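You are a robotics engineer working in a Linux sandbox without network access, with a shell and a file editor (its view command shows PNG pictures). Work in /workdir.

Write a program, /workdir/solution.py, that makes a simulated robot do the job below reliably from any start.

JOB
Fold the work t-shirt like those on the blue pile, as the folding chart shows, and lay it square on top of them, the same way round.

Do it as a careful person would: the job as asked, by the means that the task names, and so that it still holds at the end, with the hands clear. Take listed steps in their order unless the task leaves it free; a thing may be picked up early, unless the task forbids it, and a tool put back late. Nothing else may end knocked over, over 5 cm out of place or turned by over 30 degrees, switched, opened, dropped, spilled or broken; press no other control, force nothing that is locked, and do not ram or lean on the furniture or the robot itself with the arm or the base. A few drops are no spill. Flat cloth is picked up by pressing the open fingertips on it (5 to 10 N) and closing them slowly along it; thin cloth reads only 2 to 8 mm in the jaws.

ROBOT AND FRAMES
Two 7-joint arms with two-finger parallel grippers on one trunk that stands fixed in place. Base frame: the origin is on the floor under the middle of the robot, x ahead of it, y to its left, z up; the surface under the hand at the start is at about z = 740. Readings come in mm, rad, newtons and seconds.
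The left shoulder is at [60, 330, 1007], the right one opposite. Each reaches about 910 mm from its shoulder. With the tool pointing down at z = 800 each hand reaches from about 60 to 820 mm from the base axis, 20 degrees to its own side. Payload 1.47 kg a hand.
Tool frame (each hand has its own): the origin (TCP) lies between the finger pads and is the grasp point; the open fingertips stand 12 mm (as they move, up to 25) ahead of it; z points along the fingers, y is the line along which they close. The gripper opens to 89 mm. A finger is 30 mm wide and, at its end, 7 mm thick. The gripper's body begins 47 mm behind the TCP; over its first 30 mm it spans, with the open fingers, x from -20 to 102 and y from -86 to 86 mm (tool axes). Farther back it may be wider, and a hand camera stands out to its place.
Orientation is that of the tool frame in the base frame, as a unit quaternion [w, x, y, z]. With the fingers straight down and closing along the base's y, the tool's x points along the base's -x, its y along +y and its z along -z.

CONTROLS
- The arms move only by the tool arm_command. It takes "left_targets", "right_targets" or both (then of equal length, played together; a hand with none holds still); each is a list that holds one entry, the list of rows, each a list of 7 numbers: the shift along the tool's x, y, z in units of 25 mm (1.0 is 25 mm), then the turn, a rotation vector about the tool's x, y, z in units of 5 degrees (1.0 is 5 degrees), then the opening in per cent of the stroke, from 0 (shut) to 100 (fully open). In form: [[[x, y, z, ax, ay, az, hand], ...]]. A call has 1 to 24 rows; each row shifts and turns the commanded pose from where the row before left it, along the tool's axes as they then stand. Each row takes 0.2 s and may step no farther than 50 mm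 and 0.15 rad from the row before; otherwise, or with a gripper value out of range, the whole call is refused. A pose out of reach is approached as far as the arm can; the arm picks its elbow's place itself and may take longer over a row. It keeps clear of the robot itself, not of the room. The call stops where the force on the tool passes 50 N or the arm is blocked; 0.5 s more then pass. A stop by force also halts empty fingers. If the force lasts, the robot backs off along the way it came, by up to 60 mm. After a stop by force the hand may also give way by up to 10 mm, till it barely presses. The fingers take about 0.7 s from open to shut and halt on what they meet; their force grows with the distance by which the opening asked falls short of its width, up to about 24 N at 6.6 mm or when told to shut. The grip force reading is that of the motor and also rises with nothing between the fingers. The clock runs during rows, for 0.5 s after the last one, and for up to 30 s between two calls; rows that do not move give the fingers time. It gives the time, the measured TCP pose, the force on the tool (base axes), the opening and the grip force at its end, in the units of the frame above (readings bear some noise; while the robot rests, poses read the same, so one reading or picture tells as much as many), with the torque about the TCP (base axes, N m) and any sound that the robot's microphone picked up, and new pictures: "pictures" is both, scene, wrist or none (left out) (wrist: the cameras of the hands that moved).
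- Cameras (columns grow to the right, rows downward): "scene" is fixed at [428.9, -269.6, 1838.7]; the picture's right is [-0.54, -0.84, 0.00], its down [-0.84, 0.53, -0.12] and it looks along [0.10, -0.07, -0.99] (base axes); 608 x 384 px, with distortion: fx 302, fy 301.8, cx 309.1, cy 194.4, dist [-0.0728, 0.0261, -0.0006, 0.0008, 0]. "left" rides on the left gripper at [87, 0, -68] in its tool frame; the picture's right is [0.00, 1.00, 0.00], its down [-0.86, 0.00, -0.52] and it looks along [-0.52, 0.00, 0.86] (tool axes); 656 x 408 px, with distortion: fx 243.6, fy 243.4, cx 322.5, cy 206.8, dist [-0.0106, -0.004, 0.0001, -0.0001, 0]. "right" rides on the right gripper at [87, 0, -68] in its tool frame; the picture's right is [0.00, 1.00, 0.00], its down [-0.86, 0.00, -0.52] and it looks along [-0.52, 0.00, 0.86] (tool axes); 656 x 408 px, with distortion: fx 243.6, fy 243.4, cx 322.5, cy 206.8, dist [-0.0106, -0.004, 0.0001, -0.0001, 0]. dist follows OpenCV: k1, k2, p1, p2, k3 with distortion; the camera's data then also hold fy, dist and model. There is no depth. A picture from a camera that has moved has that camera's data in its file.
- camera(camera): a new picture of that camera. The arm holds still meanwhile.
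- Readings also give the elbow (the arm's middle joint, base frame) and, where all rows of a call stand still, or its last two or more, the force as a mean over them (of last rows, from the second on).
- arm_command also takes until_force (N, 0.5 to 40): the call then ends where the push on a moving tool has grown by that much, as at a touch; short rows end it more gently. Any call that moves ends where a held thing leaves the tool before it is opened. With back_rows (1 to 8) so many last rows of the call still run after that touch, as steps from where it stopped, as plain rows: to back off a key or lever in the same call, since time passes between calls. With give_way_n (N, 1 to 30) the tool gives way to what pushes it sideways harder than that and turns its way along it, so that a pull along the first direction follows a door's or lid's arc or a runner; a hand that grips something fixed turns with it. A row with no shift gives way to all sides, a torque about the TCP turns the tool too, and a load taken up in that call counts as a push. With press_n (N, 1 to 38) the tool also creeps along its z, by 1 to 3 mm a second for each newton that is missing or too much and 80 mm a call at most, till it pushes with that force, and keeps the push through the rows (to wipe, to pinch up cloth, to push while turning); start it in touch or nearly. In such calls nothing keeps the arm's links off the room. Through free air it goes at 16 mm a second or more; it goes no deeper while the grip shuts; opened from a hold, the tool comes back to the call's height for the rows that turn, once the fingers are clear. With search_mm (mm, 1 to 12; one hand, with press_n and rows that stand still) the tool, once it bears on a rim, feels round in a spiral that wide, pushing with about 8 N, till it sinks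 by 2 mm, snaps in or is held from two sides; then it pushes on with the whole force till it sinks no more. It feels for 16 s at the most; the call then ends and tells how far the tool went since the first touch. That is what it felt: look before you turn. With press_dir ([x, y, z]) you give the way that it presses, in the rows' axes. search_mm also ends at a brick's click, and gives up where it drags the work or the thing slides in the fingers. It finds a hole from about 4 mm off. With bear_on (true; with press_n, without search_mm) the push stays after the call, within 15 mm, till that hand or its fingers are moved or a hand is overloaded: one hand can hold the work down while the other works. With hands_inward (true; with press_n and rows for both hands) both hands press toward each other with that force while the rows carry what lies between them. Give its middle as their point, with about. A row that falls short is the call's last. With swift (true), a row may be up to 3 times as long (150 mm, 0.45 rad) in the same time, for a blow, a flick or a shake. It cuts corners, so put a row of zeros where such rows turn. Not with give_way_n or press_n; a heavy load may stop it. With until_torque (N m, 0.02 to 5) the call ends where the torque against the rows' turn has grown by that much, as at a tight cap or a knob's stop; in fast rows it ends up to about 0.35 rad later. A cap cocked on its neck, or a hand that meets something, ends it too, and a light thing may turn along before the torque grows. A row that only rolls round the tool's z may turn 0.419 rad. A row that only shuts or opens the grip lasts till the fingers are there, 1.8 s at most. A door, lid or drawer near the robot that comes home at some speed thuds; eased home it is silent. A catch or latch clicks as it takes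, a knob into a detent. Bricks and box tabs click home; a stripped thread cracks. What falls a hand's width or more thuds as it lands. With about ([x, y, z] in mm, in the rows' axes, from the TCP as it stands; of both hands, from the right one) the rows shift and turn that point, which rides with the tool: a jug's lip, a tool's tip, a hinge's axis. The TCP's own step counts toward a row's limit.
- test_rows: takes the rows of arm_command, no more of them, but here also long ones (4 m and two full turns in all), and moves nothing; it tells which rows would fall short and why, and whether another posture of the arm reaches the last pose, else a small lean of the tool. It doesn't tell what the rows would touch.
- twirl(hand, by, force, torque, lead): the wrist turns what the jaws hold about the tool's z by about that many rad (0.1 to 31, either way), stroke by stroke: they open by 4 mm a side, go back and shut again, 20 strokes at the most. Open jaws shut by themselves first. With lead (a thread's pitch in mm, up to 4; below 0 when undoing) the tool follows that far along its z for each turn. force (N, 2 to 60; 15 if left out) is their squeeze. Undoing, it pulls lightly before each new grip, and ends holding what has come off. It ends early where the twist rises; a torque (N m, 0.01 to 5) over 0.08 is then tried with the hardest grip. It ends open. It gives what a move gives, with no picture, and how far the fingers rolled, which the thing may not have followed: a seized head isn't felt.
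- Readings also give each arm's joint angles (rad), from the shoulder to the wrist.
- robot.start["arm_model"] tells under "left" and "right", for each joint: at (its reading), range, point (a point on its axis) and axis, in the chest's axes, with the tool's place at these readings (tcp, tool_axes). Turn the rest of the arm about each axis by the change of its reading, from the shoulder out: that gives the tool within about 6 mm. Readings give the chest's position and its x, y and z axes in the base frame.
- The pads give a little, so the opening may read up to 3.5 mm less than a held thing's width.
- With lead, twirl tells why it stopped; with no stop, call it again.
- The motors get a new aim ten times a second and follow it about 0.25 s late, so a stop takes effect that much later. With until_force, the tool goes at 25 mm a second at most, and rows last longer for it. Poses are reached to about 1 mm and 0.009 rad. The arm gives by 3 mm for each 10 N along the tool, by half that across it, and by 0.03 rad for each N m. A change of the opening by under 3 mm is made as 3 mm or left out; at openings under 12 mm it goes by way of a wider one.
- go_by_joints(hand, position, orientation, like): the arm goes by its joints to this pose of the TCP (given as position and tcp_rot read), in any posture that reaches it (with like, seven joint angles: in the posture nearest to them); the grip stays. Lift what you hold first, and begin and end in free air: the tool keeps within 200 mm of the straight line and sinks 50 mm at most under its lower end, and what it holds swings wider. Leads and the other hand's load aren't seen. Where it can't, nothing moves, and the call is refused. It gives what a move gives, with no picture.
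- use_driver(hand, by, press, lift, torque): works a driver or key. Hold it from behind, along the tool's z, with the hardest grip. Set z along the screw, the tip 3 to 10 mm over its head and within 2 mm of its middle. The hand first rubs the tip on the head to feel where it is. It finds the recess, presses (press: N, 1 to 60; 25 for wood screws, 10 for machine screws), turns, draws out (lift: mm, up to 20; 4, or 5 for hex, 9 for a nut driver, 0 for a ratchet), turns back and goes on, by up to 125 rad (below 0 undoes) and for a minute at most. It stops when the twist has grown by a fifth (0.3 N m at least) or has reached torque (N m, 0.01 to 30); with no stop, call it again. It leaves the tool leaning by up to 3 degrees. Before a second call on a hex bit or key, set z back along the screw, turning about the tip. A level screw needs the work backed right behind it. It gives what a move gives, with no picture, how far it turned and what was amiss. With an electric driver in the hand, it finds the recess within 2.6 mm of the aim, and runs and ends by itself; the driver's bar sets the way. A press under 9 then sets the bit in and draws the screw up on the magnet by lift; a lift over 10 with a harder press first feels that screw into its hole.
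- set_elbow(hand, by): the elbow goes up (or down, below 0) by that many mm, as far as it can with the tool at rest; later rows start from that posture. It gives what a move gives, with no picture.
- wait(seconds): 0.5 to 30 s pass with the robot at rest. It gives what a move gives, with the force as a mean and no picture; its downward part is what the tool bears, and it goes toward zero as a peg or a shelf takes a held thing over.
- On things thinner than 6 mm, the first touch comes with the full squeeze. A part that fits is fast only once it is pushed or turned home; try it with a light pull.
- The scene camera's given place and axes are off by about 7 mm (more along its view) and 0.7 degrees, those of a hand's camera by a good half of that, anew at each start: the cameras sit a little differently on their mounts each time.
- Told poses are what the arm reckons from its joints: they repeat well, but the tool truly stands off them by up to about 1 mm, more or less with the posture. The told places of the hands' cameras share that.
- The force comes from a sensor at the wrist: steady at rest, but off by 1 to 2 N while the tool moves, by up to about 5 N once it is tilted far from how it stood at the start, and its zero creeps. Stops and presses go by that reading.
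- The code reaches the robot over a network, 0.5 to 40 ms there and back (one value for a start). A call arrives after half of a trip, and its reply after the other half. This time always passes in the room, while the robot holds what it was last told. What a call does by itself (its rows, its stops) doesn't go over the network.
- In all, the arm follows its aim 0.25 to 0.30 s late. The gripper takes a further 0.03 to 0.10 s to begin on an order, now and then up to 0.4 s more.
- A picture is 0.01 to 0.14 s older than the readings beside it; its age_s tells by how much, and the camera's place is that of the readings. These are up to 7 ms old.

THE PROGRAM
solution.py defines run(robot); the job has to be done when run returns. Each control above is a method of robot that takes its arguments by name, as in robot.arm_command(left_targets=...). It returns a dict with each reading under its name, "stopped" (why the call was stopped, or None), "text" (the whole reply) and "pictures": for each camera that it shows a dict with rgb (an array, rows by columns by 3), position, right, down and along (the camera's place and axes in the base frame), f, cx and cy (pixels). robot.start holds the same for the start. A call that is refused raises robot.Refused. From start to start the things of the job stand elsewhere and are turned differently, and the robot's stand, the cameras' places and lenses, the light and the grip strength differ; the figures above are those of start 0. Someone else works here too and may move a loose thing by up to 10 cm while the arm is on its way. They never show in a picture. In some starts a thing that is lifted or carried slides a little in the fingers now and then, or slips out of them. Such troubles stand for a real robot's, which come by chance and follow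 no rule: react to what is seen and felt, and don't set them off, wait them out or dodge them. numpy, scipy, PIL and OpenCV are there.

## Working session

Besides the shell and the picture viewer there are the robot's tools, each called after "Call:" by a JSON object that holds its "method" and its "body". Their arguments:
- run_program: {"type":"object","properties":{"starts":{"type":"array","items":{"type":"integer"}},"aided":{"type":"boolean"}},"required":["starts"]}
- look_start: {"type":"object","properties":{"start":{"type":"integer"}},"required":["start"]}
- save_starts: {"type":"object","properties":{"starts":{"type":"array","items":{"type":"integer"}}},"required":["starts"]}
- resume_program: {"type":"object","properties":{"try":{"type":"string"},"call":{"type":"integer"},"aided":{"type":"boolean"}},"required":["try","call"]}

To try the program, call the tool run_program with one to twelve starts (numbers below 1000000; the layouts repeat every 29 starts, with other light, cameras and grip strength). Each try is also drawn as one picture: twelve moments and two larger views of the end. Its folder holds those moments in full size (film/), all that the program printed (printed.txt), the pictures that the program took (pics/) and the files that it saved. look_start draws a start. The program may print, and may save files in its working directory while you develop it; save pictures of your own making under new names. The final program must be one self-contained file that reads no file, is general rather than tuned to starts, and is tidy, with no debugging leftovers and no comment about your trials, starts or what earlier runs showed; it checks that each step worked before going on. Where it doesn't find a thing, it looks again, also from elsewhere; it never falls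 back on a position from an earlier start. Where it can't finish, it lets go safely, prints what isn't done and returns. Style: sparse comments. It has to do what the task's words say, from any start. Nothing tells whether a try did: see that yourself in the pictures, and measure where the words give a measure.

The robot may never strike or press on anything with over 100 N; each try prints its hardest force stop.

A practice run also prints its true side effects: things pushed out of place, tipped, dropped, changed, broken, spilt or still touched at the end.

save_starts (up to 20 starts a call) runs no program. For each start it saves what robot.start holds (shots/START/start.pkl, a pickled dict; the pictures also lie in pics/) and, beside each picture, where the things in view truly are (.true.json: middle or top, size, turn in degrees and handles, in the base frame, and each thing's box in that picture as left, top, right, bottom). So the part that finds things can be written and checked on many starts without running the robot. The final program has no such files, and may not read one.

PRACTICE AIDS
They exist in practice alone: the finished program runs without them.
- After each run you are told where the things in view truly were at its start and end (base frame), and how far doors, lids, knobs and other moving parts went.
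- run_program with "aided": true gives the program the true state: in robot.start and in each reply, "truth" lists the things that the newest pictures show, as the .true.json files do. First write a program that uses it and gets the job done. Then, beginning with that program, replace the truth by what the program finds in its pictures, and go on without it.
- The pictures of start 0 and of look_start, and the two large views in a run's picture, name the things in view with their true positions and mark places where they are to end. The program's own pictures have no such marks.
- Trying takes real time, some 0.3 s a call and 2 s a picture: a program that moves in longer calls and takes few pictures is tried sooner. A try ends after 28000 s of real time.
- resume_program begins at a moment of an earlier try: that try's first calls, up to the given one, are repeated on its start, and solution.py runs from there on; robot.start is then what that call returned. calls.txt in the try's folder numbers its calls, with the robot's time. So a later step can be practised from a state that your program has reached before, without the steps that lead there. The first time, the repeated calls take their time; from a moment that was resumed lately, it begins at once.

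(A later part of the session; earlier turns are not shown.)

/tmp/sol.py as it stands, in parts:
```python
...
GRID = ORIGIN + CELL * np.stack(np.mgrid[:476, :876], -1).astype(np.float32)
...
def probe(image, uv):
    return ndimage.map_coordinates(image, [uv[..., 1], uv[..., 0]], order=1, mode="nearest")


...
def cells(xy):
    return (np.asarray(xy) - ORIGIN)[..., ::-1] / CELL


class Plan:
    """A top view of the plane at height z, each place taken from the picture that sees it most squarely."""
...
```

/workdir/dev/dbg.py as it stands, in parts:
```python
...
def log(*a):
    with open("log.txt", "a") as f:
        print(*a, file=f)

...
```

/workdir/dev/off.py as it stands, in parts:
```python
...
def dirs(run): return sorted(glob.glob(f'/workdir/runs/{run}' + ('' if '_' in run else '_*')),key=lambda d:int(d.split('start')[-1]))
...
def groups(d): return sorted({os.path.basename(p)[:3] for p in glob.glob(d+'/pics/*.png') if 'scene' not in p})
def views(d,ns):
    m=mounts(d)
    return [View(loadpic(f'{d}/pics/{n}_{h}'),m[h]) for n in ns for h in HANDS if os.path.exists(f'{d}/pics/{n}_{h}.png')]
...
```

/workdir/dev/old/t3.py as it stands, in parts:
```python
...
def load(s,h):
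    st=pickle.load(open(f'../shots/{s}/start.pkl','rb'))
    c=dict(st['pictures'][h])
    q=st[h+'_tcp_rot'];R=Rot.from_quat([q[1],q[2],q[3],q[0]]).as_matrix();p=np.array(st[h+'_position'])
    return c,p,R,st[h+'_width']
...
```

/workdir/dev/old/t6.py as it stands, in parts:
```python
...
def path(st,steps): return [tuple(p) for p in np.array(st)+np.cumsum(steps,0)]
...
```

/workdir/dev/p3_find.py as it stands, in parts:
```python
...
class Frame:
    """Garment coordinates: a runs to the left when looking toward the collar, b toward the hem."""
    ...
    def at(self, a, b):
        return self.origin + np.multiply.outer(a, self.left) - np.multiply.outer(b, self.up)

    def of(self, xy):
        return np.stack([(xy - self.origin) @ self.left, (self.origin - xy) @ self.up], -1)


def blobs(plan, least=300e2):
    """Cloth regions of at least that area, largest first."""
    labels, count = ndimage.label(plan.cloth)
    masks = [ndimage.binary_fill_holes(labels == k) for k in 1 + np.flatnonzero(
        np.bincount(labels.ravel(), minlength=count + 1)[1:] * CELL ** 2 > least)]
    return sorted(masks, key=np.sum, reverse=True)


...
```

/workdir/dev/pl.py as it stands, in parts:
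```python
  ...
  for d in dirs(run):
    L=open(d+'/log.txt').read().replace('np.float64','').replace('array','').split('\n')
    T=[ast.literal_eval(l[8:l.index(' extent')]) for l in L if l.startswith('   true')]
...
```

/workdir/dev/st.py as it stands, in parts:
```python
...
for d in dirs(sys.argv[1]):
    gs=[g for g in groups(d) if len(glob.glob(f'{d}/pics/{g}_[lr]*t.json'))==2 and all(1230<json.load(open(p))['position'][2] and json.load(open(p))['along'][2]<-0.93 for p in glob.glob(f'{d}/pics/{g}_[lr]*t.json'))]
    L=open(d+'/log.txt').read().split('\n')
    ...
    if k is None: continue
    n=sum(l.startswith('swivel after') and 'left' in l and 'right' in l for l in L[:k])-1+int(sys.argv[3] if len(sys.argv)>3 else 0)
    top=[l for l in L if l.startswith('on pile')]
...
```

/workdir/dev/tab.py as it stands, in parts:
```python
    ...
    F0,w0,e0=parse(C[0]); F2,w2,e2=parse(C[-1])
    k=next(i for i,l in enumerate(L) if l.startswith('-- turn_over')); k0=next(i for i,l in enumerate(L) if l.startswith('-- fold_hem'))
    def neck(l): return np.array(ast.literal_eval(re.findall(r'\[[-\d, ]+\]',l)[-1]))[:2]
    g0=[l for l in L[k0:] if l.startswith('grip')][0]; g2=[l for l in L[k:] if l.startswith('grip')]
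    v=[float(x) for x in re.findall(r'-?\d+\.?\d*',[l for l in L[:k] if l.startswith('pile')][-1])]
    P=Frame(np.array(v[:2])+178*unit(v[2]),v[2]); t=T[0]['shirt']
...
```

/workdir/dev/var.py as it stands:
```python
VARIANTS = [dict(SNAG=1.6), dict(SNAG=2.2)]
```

View /workdir/runs/040_start1142/film.png

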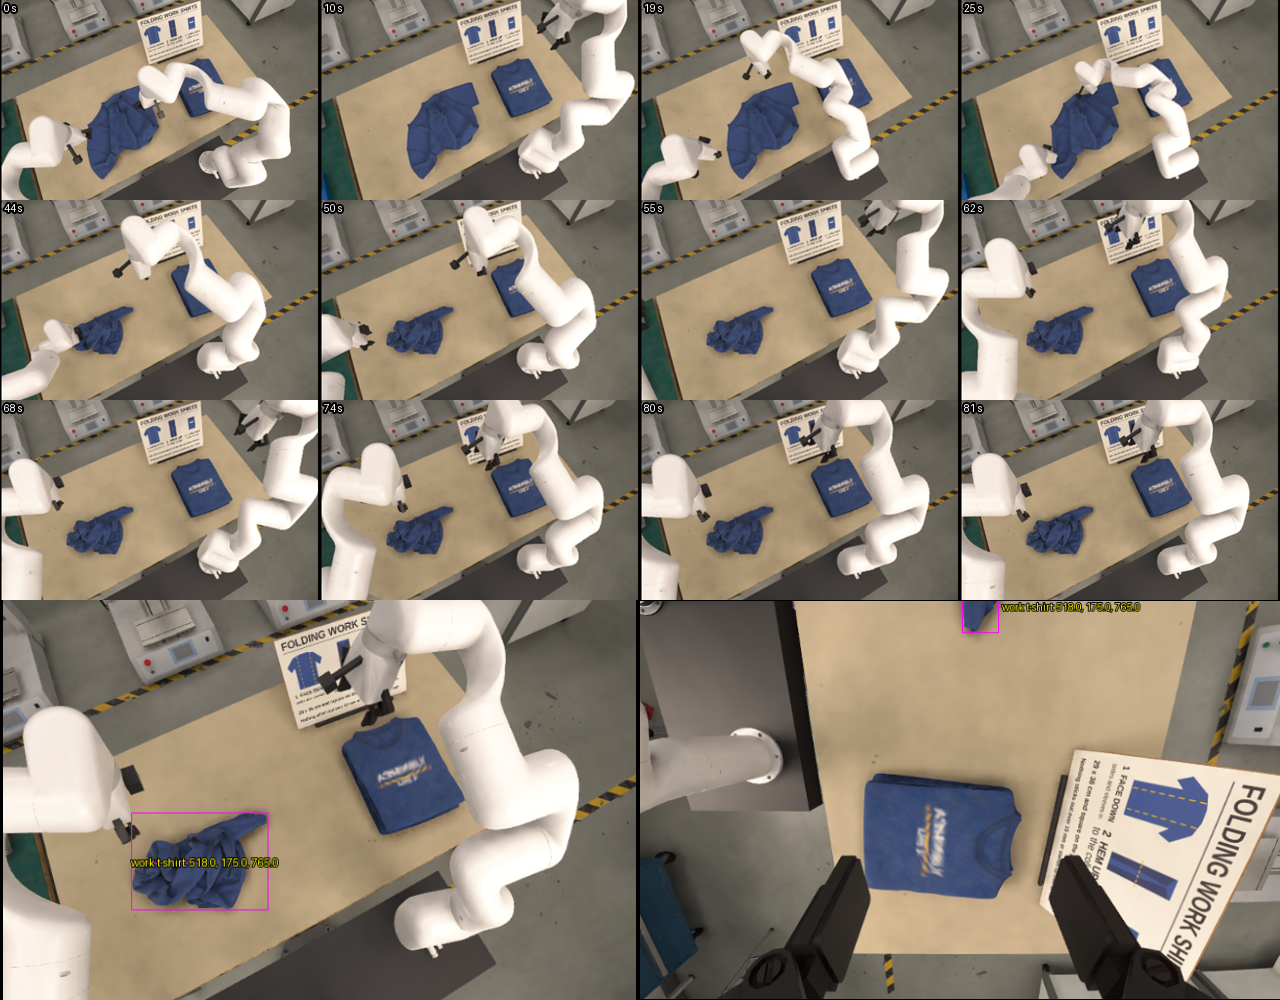

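```bash
cd /workdir/dev; for f in $(grep -l "left the tool" ../runs/*/log.txt); do echo "== $f"; grep -B3 "left the tool" $f | cut -c1-170 | sed 's/np.float64//g'; done; cat ../runs/041_start1142/printed.txt | cut -c1-300 | head; ls ../runs/041_start1142/pics; grep -c "" /dev/null; ls -d ../runs/* | wc -l
```

```text
== ../runs/023_start0/log.txt
     r push 8.0 inner 1.25 rise 7.0 level -5.3 aside 0
shut     t=30 real=106 l w=3.2 g=24 Fz=5.8 miss=5.5 | r w=1.6 g=4 Fz=8.3 miss=7.9 [[728, -13, 766], [469, 47, 790], [734, -320, 741], [422, 236, 741]] [738, 61, 742] 796.
lay 505 -60 548.1 1373.1 209.95623710082742
  ! t=33.2 stopped in row 11 (right hand): the held thing left the tool; the commanded pose is now the measured one
== ../runs/023_start3/log.txt
     r push 7.8 inner 1.02 rise 7.0 level -5.7 aside 0
shut     t=30 real=95 l w=3.6 g=8 Fz=6.4 miss=5.8 | r w=1.2 g=28 Fz=7.4 miss=9.0 [[717, 34, 766], [455, 81, 790], [739, -273, 741], [397, 267, 741]] [723, 107, 742] 796.0
lay 505 -45 553.75 1363.75 227.08029700087624
  ! t=34.1 stopped in row 16 (right hand): the held thing left the tool; the commanded pose is now the measured one
== ../runs/028_start0/log.txt
     l push 5.4 inner 1.03 rise 4.8 level -5.6 aside 0
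     l push 2.6 inner 1.02 rise 6.2 level -6.0 aside 0
shut     t=115 real=759 l w=34.7 g=23 Fz=35.3 miss=15.7 | r w=88.8 g=0 Fz=0.0 miss=1.5 [[633, -128, 763], [494, -91, 755], [319, 411, 748], [564, 352, 783]] [572, 518, 74
  ! t=116.3 stopped in row 4 (left hand): the held thing left the tool; the commanded pose is now the measured one
--
    ~~~~~~~~~~~~~~^^^^^^^^^^^^^^^^^^^^^^^^^^^^^
  File "solution.py", line 163, in move
    raise Trouble("a move was stopped: " + self.reply["stopped"])
<run_path>.Trouble: a move was stopped: stopped in row 4 (left hand): the held thing left the tool; the commanded pose is now the measured one
== ../runs/036_start1111/log.txt
on pile  t=243 real=1722 l w=88.7 miss=2.0 | r w=88.7 miss=1.4 [[599, -146, 804], [580, -319, 803], [558, -262, 824], [534, -195, 827]] [625, -221, 800] 840.0
   T {"tag": "on pile", "shirt": {"name": "work t-shirt", "centre": [450.0, -225.0, 813.0], "corners": [[290.0, -334.0, 818.0], [619.0, -362.0, 805.0], [613.0, -90.0, 806
   P {"tag": "on pile", "position": [474.8, -220.7, 1288.4]}
  ! t=261.6 stopped in row 4 (right hand): the held thing left the tool; the commanded pose is now the measured one
--
    ~~~~~~~~~^^^^^^^^^^^^^^^^^^^^^^^^^^^^^^^^^^^^^^^^^^^^^^^^^^^^^
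  File "solution.py", line 164, in move
    raise Trouble("a move was stopped: " + self.reply["stopped"])
<run_path>.Trouble: a move was stopped: stopped in row 4 (right hand): the held thing left the tool; the commanded pose is now the measured one
== ../runs/036_start1113/log.txt
-- fetch_pile t=182
pile (array([ 488., -525.]), (-4.8)) 0.91
pile (array([ 488., -525.]), (-4.8)) 0.92
  ! t=203.5 stopped in row 4 (right hand): the held thing left the tool; the commanded pose is now the measured one
--
    ~~~~~~~~~^^^^^^^^^^^^^^^^^^^^^^^^^^^^^^^^^^^^^^^^^^^^^^^^^^^^^
  File "solution.py", line 164, in move
    raise Trouble("a move was stopped: " + self.reply["stopped"])
<run_path>.Trouble: a move was stopped: stopped in row 4 (right hand): the held thing left the tool; the commanded pose is now the measured one
== ../runs/036_start1114/log.txt
-- fetch_pile t=180
pile (array([ 456., -529.]), (3.9)) 0.88
pile (array([ 456., -529.]), (3.9)) 0.89
  ! t=201.1 stopped in row 4 (right hand): the held thing left the tool; the commanded pose is now the measured one
--
    ~~~~~~~~~^^^^^^^^^^^^^^^^^^^^^^^^^^^^^^^^^^^^^^^^^^^^^^^^^^^^^
  File "solution.py", line 164, in move
    raise Trouble("a move was stopped: " + self.reply["stopped"])
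<run_path>.Trouble: a move was stopped: stopped in row 4 (right hand): the held thing left the tool; the commanded pose is now the measured one
== ../runs/036_start1119/log.txt
-- fetch_pile t=171
pile (array([ 479., -543.]), (-12.8)) 0.92
pile (array([ 479., -543.]), (-12.8)) 0.92
  ! t=193.2 stopped in row 3 (right hand): the held thing left the tool; the commanded pose is now the measured one
--
    ~~~~~~~~~^^^^^^^^^^^^^^^^^^^^^^^^^^^^^^^^^^^^^^^^^^^^^^^^^^^^^
  File "solution.py", line 164, in move
    raise Trouble("a move was stopped: " + self.reply["stopped"])
<run_path>.Trouble: a move was stopped: stopped in row 3 (right hand): the held thing left the tool; the commanded pose is now the measured one
--
on pile  t=245 real=1792 l w=88.4 miss=1.3 | r w=88.8 miss=0.4 [[625, -176, 803], [555, -315, 800], [554, -226, 805], [536, -266, 815]] [630, -274, 800] 841.0
   T {"tag": "on pile", "shirt": {"name": "work t-shirt", "centre": [463.0, -204.0, 813.0], "corners": [[569.0, -381.0, 823.0], [677.0, -139.0, 814.0], [362.0, -25.0, 816
   P {"tag": "on pile", "position": [491.7, -203.2, 1289.2]}
  ! t=263.9 stopped in row 4 (right hand): the held thing left the tool; the commanded pose is now the measured one
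--
    ~~~~~~~~~^^^^^^^^^^^^^^^^^^^^^^^^^^^^^^^^^^^^^^^^^^^^^^^^^^^^^
  File "solution.py", line 164, in move
    raise Trouble("a move was stopped: " + self.reply["stopped"])
<run_path>.Trouble: a move was stopped: stopped in row 4 (right hand): the held thing left the tool; the commanded pose is now the measured one
== ../runs/040_start1142/log.txt
pile (array([ 487., -528.]), (-5.1)) 0.89
pinch [([387.0, 242.0], 0), ([655.0, -124.0], 0)]
grip     t=25 real=98 l w=3.3 miss=5.5 | r w=4.4 miss=5.9 [[621, 57, 766], [356, 80, 790], [674, -242, 746], [281, 260, 742]] [616, 126, 744] 796.0
  ! t=28.6 stopped in row 12 (right hand): the held thing left the tool; the commanded pose is now the measured one
--
                   ^^^^^^^^^^^^
  File "solution.py", line 165, in move
    raise Trouble("a move was stopped: " + self.reply["stopped"])
<run_path>.Trouble: a move was stopped: stopped in row 12 (right hand): the held thing left the tool; the commanded pose is now the measured one
{'left_wrist_force': [0.0, -0.1, -1.0], 'left_width': 3.3, 'left_grip_force': 28.2, 'right_wrist_force': [0.3, -0.2, -0.6], 'right_width': 0.0, 'right_grip_force': 22.0} stopped in row 12 (right hand): the held thing left the tool; the commanded pose is now the measured one
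{'left_wrist_force': [-0.1, 0.0, -0.9], 'left_mean force': [-0.09, -0.03, -0.92], 'left_width': 3.3, 'left_grip_force': 27.6, 'right_wrist_force': [0.0, -0.1, -0.2], 'right_mean force': [0.09, -0.05, -0.13], 'right_width': 0.0, 'right_grip_force': 23.3}
017_scene.json
017_scene.png
018_left.json
018_left.png
019_right.json
019_right.png
0
207
```

View /workdir/v/flat.png

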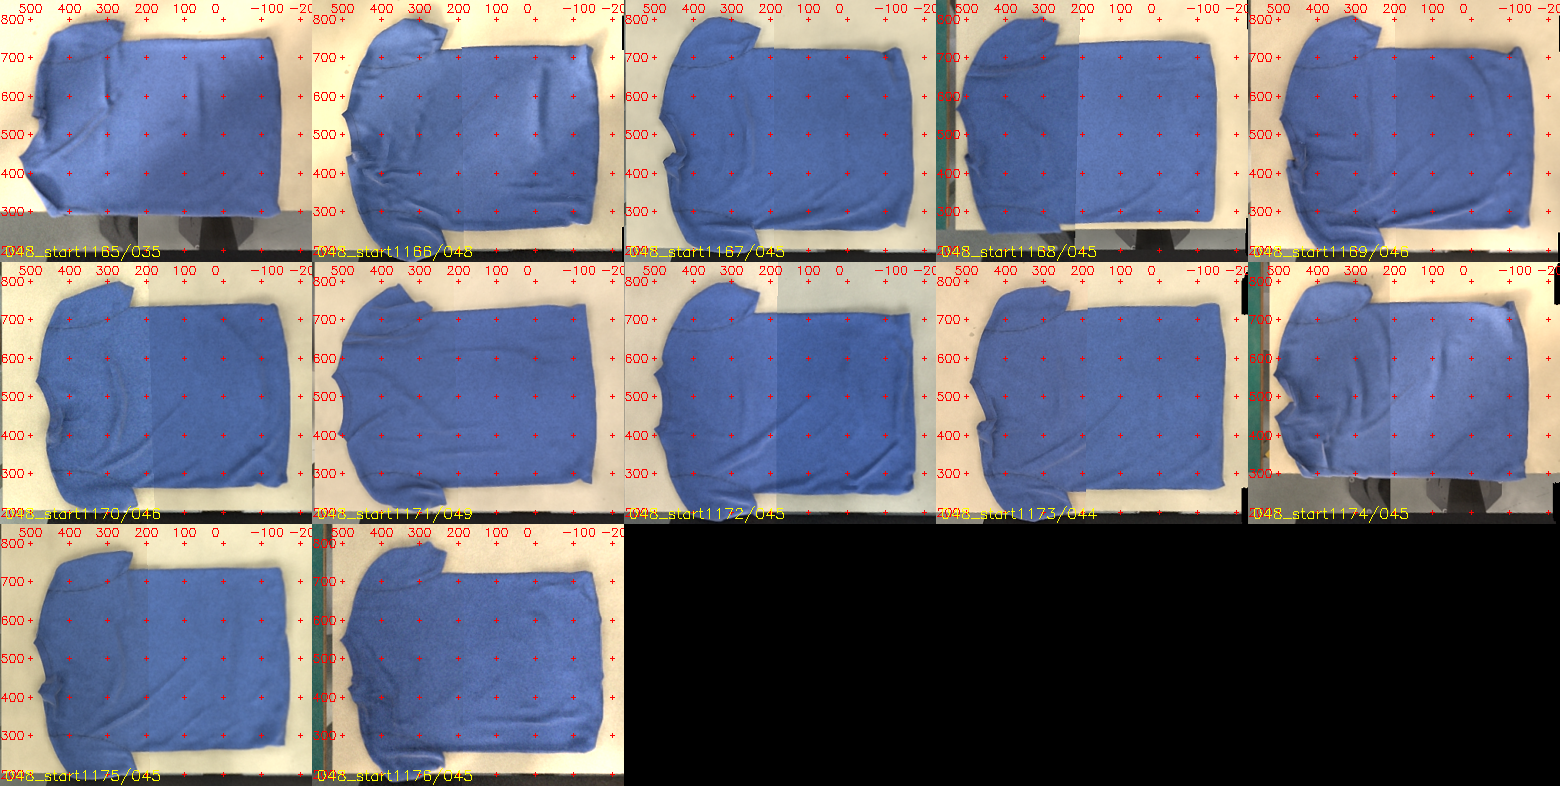

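```bash
cd /workdir/dev; ls ../runs/048_start1165; python3 st.py 048 fold_hem
```

```text
calls.txt
film
film.png
log.txt
pics
printed.txt
solution.py
```

View /workdir/v/a.png

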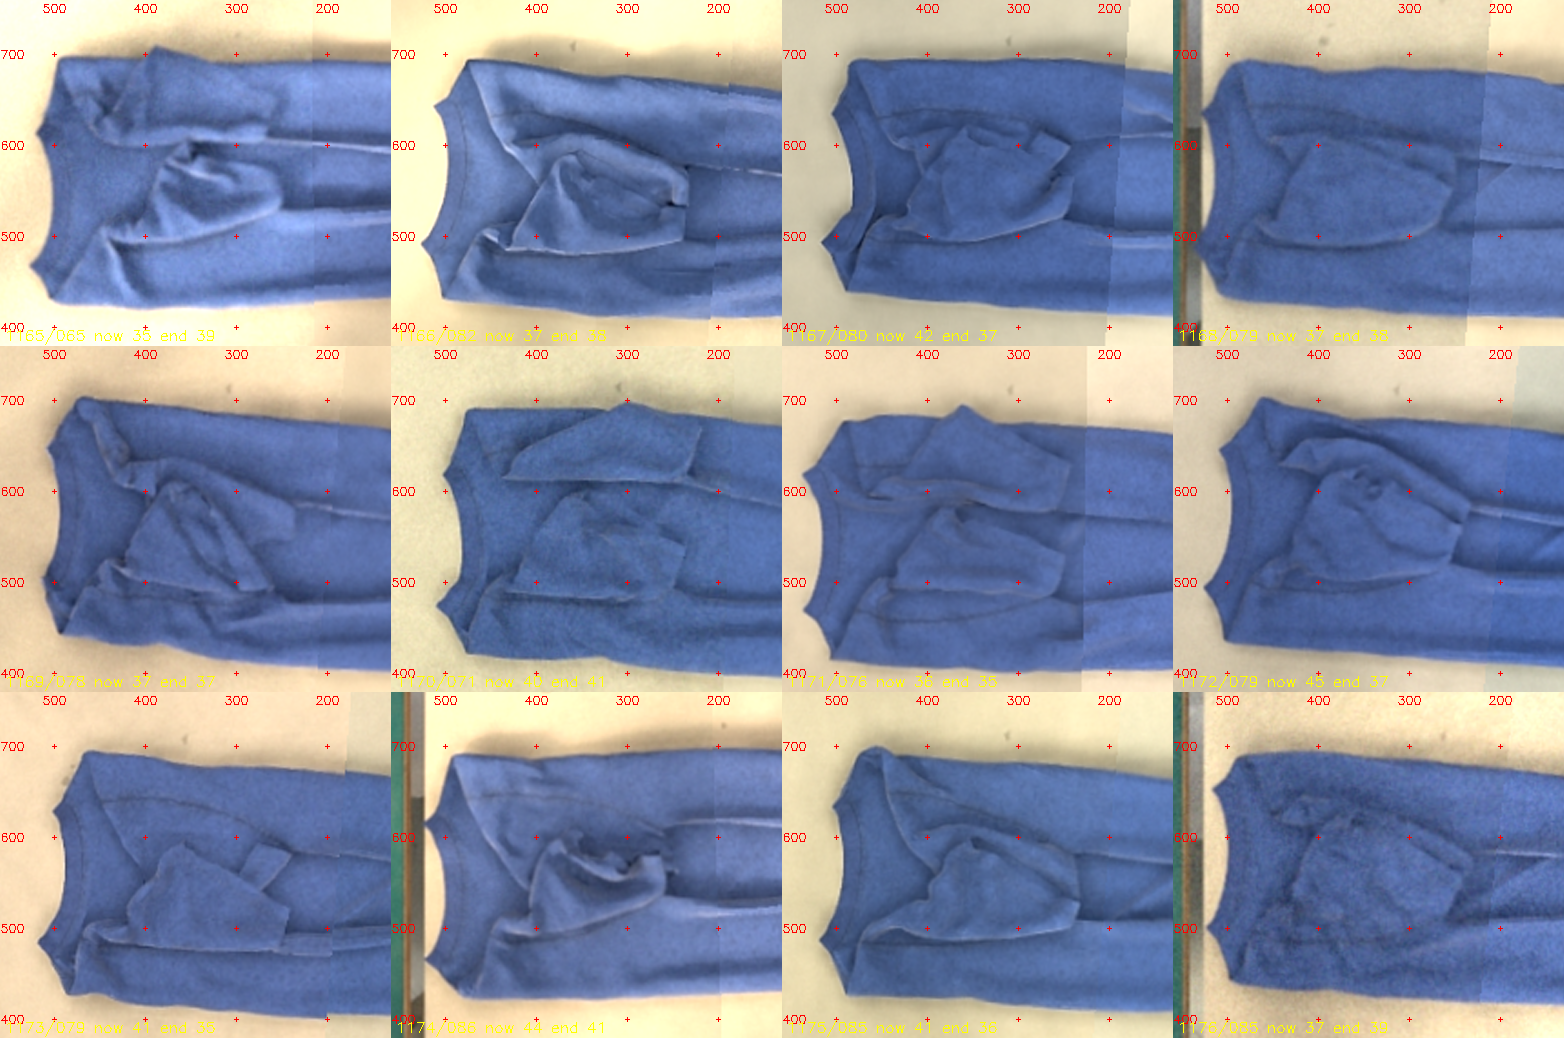

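```bash
cd /workdir/dev; cat > sv.py <<'E'
from off import *
import re
out=[]
for run in sys.argv[1:]:
  for d in dirs(run):
    gs=[g for g in groups(d) if len(glob.glob(f'{d}/pics/{g}_[lr]*t.json'))==2 and all(1230<json.load(open(p))['position'][2] and json.load(open(p))['along'][2]<-0.93 for p in glob.glob(f'{d}/pics/{g}_[lr]*t.json'))]
    L=open(d+'/log.txt').read().replace('np.float64','').replace('array','').split('\n')
    k=next((i for i,l in enumerate(L) if l.startswith('-- fold_sleeves')),None)
    if k is None: continue
    n=sum(l.startswith('swivel after') and 'left' in l and 'right' in l for l in L[:k])-1
    v=[float(x) for x in re.findall(r'-?\d+\.?\d*',[l for l in L[:k] if l.startswith('refit')][-1])]; F=Frame(v[:2],v[2])
    plan=Plan(views(d,[gs[n]])); m=next(m for m in blobs(plan) if probe(m.astype(float),cells(F.at(0,np.arange(100,300,10)))).mean()>0.5)
    p=F.of(GRID[m]); r=[]
    for s in (-1,1):
        q=p[p[:,1]<380]; e=p[(p[:,1]>300)&(p[:,1]<340)]
        r.append((int((s*q[:,0]).max()),int((s*e[:,0]).max())))
    k2=next(i for i,l in enumerate(L) if l.startswith('-- fold_hem'))
    print(os.path.basename(d),'far tip/edge',r[0],'near',r[1],'pinches',sum(l.startswith('pinch') for l in L[k:k2]))
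E
python3 sv.py 044 048; X="(300,800)" RES=1.45 python3 st.py 048 fold_sleeves
```

```text
044_start1153 far tip/edge (191, 126) near (149, 140) pinches 1
044_start1154 far tip/edge (190, 130) near (180, 127) pinches 2
044_start1155 far tip/edge (191, 138) near (170, 138) pinches 2
044_start1156 far tip/edge (195, 142) near (179, 122) pinches 2
044_start1157 far tip/edge (183, 136) near (181, 137) pinches 2
044_start1158 far tip/edge (156, 137) near (186, 136) pinches 1
044_start1159 far tip/edge (188, 134) near (176, 132) pinches 2
044_start1160 far tip/edge (182, 135) near (186, 145) pinches 2
044_start1161 far tip/edge (194, 138) near (178, 132) pinches 2
044_start1162 far tip/edge (181, 138) near (168, 135) pinches 2
044_start1163 far tip/edge (182, 126) near (187, 125) pinches 2
044_start1164 far tip/edge (184, 136) near (188, 135) pinches 2
048_start1165 far tip/edge (156, 135) near (185, 130) pinches 1
048_start1166 far tip/edge (179, 129) near (184, 128) pinches 2
048_start1167 far tip/edge (184, 143) near (185, 129) pinches 2
048_start1168 far tip/edge (176, 135) near (191, 133) pinches 2
048_start1169 far tip/edge (193, 134) near (178, 136) pinches 2
048_start1170 far tip/edge (153, 141) near (185, 141) pinches 1
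048_start1171 far tip/edge (153, 139) near (171, 131) pinches 1
048_start1172 far tip/edge (176, 132) near (184, 127) pinches 2
048_start1173 far tip/edge (183, 136) near (188, 137) pinches 2
048_start1174 far tip/edge (171, 138) near (185, 131) pinches 2
048_start1175 far tip/edge (182, 134) near (180, 130) pinches 2
048_start1176 far tip/edge (185, 130) near (182, 126) pinches 2
```

View /workdir/v/a.png

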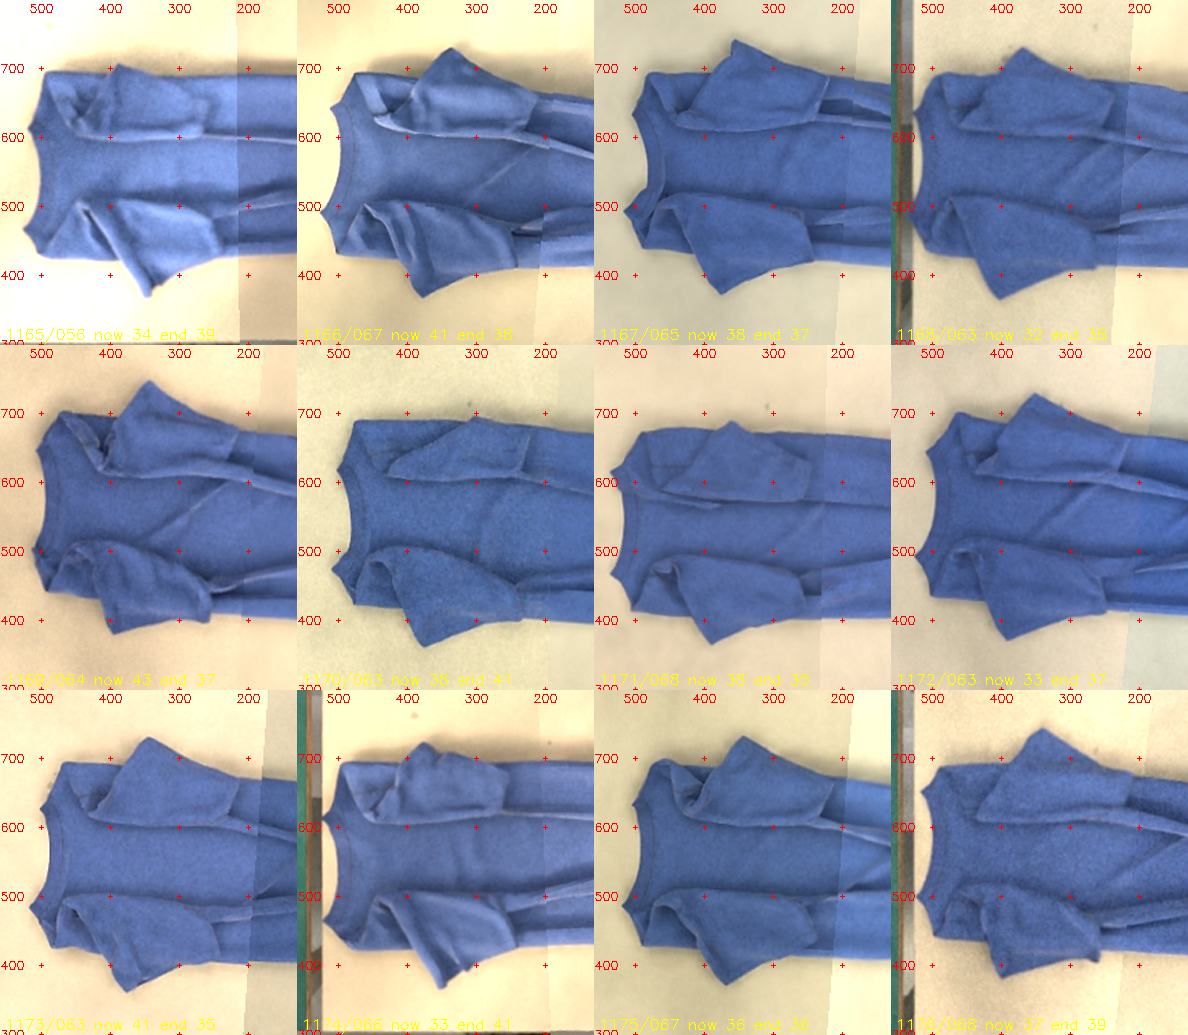

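```bash
cd /workdir/dev; ls; wc -l p*.py dbg.py var.py; cat b.sh mk.sh m.sh; cat p0_head.py p1_arms.py
```

```text
b.sh
cmp.py
dbg.py
exp.py
fin.py
fin2.py
flat.py
hm.py
lg.sh
m.sh
mk.sh
mo.py
mock.py
off.py
old
ov.py
p0_head.py
p1_arms.py
p2_eyes.py
p3_find.py
p4_hands.py
p5_job.py
pk.py
pl.py
prof.py
pv.py
raw.py
skew.py
st.py
starts.json
sv.py
t8.py
tab.py
tail.py
tl.py
var.py
x6.py
y1.py
   43 p0_head.py
  185 p1_arms.py
  113 p2_eyes.py
  142 p3_find.py
  145 p4_hands.py
  381 p5_job.py
   11 pk.py
   11 pl.py
   10 prof.py
   14 pv.py
  105 dbg.py
    1 var.py
 1161 total
#!/bin/bash
cd /workdir/dev; ./mk.sh p0_head.py p1_arms.py p2_eyes.py p3_find.py p4_hands.py p5_job.py dbg.py var.py
#!/bin/bash
cd /workdir/dev; cat "$@" > ../solution.py; python3 -m py_compile ../solution.py; date
#!/bin/bash
cd /workdir/dev; N=${N:-14} python3 mock.py 036_start1109 "$1"
"""Fold the work t-shirt as the chart shows and lay it on the pile.

Lengths are mm and angles degrees, in the base frame, unless said otherwise.
"""
import math
import re
from contextlib import suppress

import cv2
import numpy as np
from scipy import ndimage
from scipy.optimize import least_squares, minimize
from scipy.spatial.transform import Rotation

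HANDS = ("left", "right")
SHOULDER = {"left": np.array([60.0, 330.0, 1007.0]), "right": np.array([60.0, -330.0, 1007.0])}
MID_YAW = {"left": 168.0, "right": -168.0}
TABLE = 740.0
OPEN = 89.0
PRESS = 7.5
SWIVEL = 45.0


class Trouble(Exception):
    """A step did not work."""


def unit(angle):
    return np.stack([np.cos(np.radians(angle)), np.sin(np.radians(angle))], -1)


def heading(v):
    return math.degrees(math.atan2(v[1], v[0]))


def wrap(angle, middle=0.0, period=360.0):
    return (angle - middle + period / 2) % period - period / 2 + middle


def length(v):
    return np.linalg.norm(v, axis=-1)


# ---------------------------------------------------------------- arms

def pose(xy, z, yaw, gap, lean=(0.0, 0.0)):
    """Middle of the fingertips, turn about the vertical, jaw gap, and the way the tips lean."""
    return np.array([xy[0], xy[1], z, yaw, gap, lean[0], lean[1]], float)


def changed(p, shift=(0.0, 0.0), z=None, yaw=None, gap=None, lean=None):
    return pose(p[:2] + shift, p[2] if z is None else z, p[3] if yaw is None else yaw,
                p[4] if gap is None else gap, p[5:] if lean is None else lean)


def tip_length(gap):
    return np.interp(gap, [0, 30, 45, 60, 75, OPEN], [24.6, 24.6, 23.6, 21.0, 17.0, 12.5])


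def tool_axis(lean):
    size = np.radians(length(lean))[..., None]
    return np.concatenate([np.radians(lean) * np.sinc(size / np.pi), -np.cos(size)], -1)


def reach(hand, poses):
    """The outward way, the lean that the reach demands along it, and how far poses still lie beyond reach."""
    poses = np.atleast_2d(poses)
    tips, back = poses[:, :3] - SHOULDER[hand], 247.0 + tip_length(poses[:, 4])
    outward = tips[:, :2] / length(tips[:, :2])[:, None]
    extra = np.arange(0.0, 110.0, 0.5)
    axis = tool_axis(poses[:, None, 5:] + extra[:, None] * outward[:, None])
    wrist = tips[:, None] - back[:, None, None] * axis
    along = (wrist * axis).sum(-1)
    stretch = np.hypot(along, length(wrist - along[..., None] * axis) - 76.0)
    allowed = -axis[..., 2] > np.cos(np.radians(np.minimum(42.0 + 0.4 * (poses[:, 2:3] - TABLE), 110.0)))
    stretch[:, 1:][~allowed[:, 1:]] = np.inf
    cramped = np.clip(200.0 - length(wrist[:, 0, :2]), 0.0, 120.0) * (tips[:, 2] < 0)
    lean = extra[np.maximum(stretch, 628.0).argmin(1)] - np.degrees(cramped / back)
    return outward, lean, np.maximum(stretch.min(1) - 630.0, 0.0)


def tool_poses(hand, poses):
    """TCP positions and rotations for poses; the tool leans as far as the reach demands."""
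    poses = np.atleast_2d(poses)
    outward, more, beyond = reach(hand, poses)
    lean = poses[:, 5:] + more[:, None] * outward
    reached = poses[:, :3] - np.c_[beyond[:, None] * outward, 0 * beyond]
    tilt = Rotation.from_rotvec(np.c_[lean[:, 1], -lean[:, 0], 0 * more], degrees=True)
    turn = tilt * Rotation.from_euler("z", poses[:, 3], degrees=True) * Rotation.from_rotvec([0, np.pi, 0])
    return reached - tip_length(poses[:, 4])[:, None] * tool_axis(lean), turn


def standing(hand, p, level):
    """The pose at the height that puts the lowest finger corner at a level."""
    axes = tool_poses(hand, changed(p, z=level))[1][0].as_matrix()
    return changed(p, z=level + 14.0 * abs(axes[2, 0]) + (p[4] / 2 + 7.0) * abs(axes[2, 1]))


def jaw_yaw(hand, closing, camera):
    """Yaw that closes the jaws along one heading, with the camera nearest to another."""
    yaw = wrap(closing + 90.0, camera + 180.0, 180.0)
    return wrap(yaw, MID_YAW[hand])


class Arms:
    """Plays paths of poses as rows and keeps track of where the hands were sent."""

    def __init__(self, robot):
        self.robot, self.reply = robot, robot.start
        self.sent = {h: self.measured(h) for h in HANDS}
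        self.at = {h: self.read_pose(h, MID_YAW[h], self.gap(h)) for h in HANDS}

    def measured(self, hand):
        w, x, y, z = self.reply[hand + "_tcp_rot"]
        return np.array(self.reply[hand + "_position"], float), Rotation.from_quat([x, y, z, w])

    def gap(self, hand):
        return self.reply[hand + "_width"]

    def force(self, hand):
        return np.array(self.reply[hand + "_wrist_force"], float)

    def torque(self, hand):
        return 1000.0 * np.array(self.reply[hand + "_ft_torque"], float)

    def elbow_swivel(self, hand):
        return abs(math.degrees(self.reply[hand + "_joint angles"][2]))

    def read_pose(self, hand, near_yaw, gap):
        place, turn = self.measured(hand)
        axis = turn.apply([0, 0, 1])
        lean = unit(heading(axis)) * math.degrees(math.acos(np.clip(-axis[2], -1, 1)))
        upright = Rotation.from_rotvec([-lean[1], lean[0], 0], degrees=True) * turn
        tip = place + tip_length(gap) * axis
        return pose(tip, tip[2], wrap(heading(upright.apply([-1, 0, 0])), near_yaw), gap, lean)

    def miss(self, hand):
        return length(self.measured(hand)[0] - tool_poses(hand, self.at[hand])[0][0])

    def sample(self, start, goals, step, least):
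        """Poses from start to goals, spaced so that no row is too long for any hand."""
        share = np.linspace(0, 1, 25)
        cost = np.full(24, 1e-6)
        for h, goal in goals.items():
            places, turns = tool_poses(h, start[h] + share[:, None] * (goal - start[h]))
            angles = (turns[:-1].inv() * turns[1:]).magnitude()
            roll_only = abs(goal[3] - start[h][3]) / 24 * math.pi / 180
            cost = np.maximum(cost, np.maximum(length(np.diff(places, axis=0)) / step,
                                               np.maximum(angles, roll_only) / 0.13))
        total = np.r_[0, np.cumsum(cost)]
        count = max(least, math.ceil(total[-1] - 0.02))
        shares = np.interp(np.linspace(0, total[-1], count + 1)[1:], total, share)
        return [{h: start[h] + s * (goals[h] - start[h]) for h in goals} for s in shares]

    def move(self, *legs, step=46.0, pictures=None, skips=5, **options):
        """Each leg maps hands to poses, and may hold its own "step" and least number of "rows".

        The path may skip that many stretches that an arm cannot reach.
        """
        hands = [h for h in HANDS if any(h in leg for leg in legs)]
        here, path = {h: self.at[h] for h in hands}, []
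        for leg in legs:
            goals = {h: leg.get(h, here[h]) for h in hands}
            path += self.sample(here, goals, leg.get("step", step), leg.get("rows", 1))
            here = goals
        while path:
            done = self.send(path[:24], pictures if len(path) <= 24 else None, options)
            if self.reply["stopped"] and "out of reach" not in self.reply["stopped"]:
                if "until_force" in options:
                    return self.reply
                raise Trouble("a move was stopped: " + self.reply["stopped"])
            skips -= bool(self.reply["stopped"]) or done < len(path[:24])
            if skips < 0:
                raise Trouble("an arm cannot get where it should")
            path = path[done + 2 * (done < len(path[:24])):] or path[-1:] * (done < len(path[:24]))
        return self.reply

    def send(self, path, pictures, options):
        """One call; gives how many poses of the path were passed."""
        hands = list(path[0])
        aims = {h: tool_poses(h, [p[h] for p in path]) for h in hands}
        rows, trace, passed = {h: [] for h in hands}, {h: [self.sent[h]] for h in hands}, []
        for k, poses in enumerate(path):
            shift = {h: aims[h][0][k] - trace[h][-1][0] for h in hands}
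            turn = {h: (trace[h][-1][1].inv() * aims[h][1][k]).as_rotvec() for h in hands}
            parts = max(1, *(math.ceil(max(length(shift[h]) / 49.5, length(turn[h]) / 0.148)) for h in hands))
            for part in range(min(parts, 24 - len(passed))):
                for h in hands:
                    place, axes = trace[h][-1]
                    rows[h].append([*axes.inv().apply(shift[h] / parts) / 25.0, *np.degrees(turn[h] / parts) / 5.0,
                                    np.clip(100.0 * poses[h][4] / OPEN, 0.0, 100.0)])
                    trace[h].append((place + shift[h] / parts, axes * Rotation.from_rotvec(turn[h] / parts)))
                passed.append(k + (part == parts - 1))
        targets = {h + "_targets": [np.array(rows[h]).tolist()] for h in hands}
        self.reply = self.robot.arm_command(**targets, **options, **({"pictures": pictures} if pictures else {}))
        short = dict(re.findall(r"(left|right) hand out of reach.*?row (\d+)", self.reply["text"]))
        last = min(map(int, short.values()), default=len(passed))
        for h in hands:
            self.at[h] = path[max(passed[last - 1], 1) - 1][h]
            (place, axes), (aim, aim_axes) = self.measured(h), trace[h][last]
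            if h in short:
                self.sent[h] = place, axes
            elif self.reply["stopped"] and not short:
                self.sent[h] = place, axes
                self.at[h] = self.read_pose(h, self.at[h][3], self.at[h][4])
            elif length(self.force(h)) < 2.5:
                self.sent[h] = (aim + place) / 2, aim_axes * Rotation.from_rotvec((aim_axes.inv() * axes).as_rotvec() / 2)
            else:
                self.sent[h] = aim, aim_axes
        return passed[last - 1]

    def reposture(self, hand, goal):
        """Go to a pose in free air with the elbow straight above the arm."""
        (place,), turn = tool_poses(hand, goal)
        side = -1.0 if hand == "left" else 1.0
        bearing = heading(place - SHOULDER[hand])
        like = [math.radians(side * bearing), -0.1, 0.0, 1.7, 0.0, 1.5,
                math.radians(side * (bearing - goal[3]) - 180.0)]
        x, y, z, w = turn[0].as_quat().tolist()
        try:
            self.reply = self.robot.go_by_joints(hand=hand, position=place.tolist(), orientation=[w, x, y, z], like=like)
        except self.robot.Refused:
            return self.move({hand: goal})
        self.sent[hand] = self.measured(hand)
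        self.at[hand] = changed(goal, gap=self.at[hand][4])
        return self.reply
```

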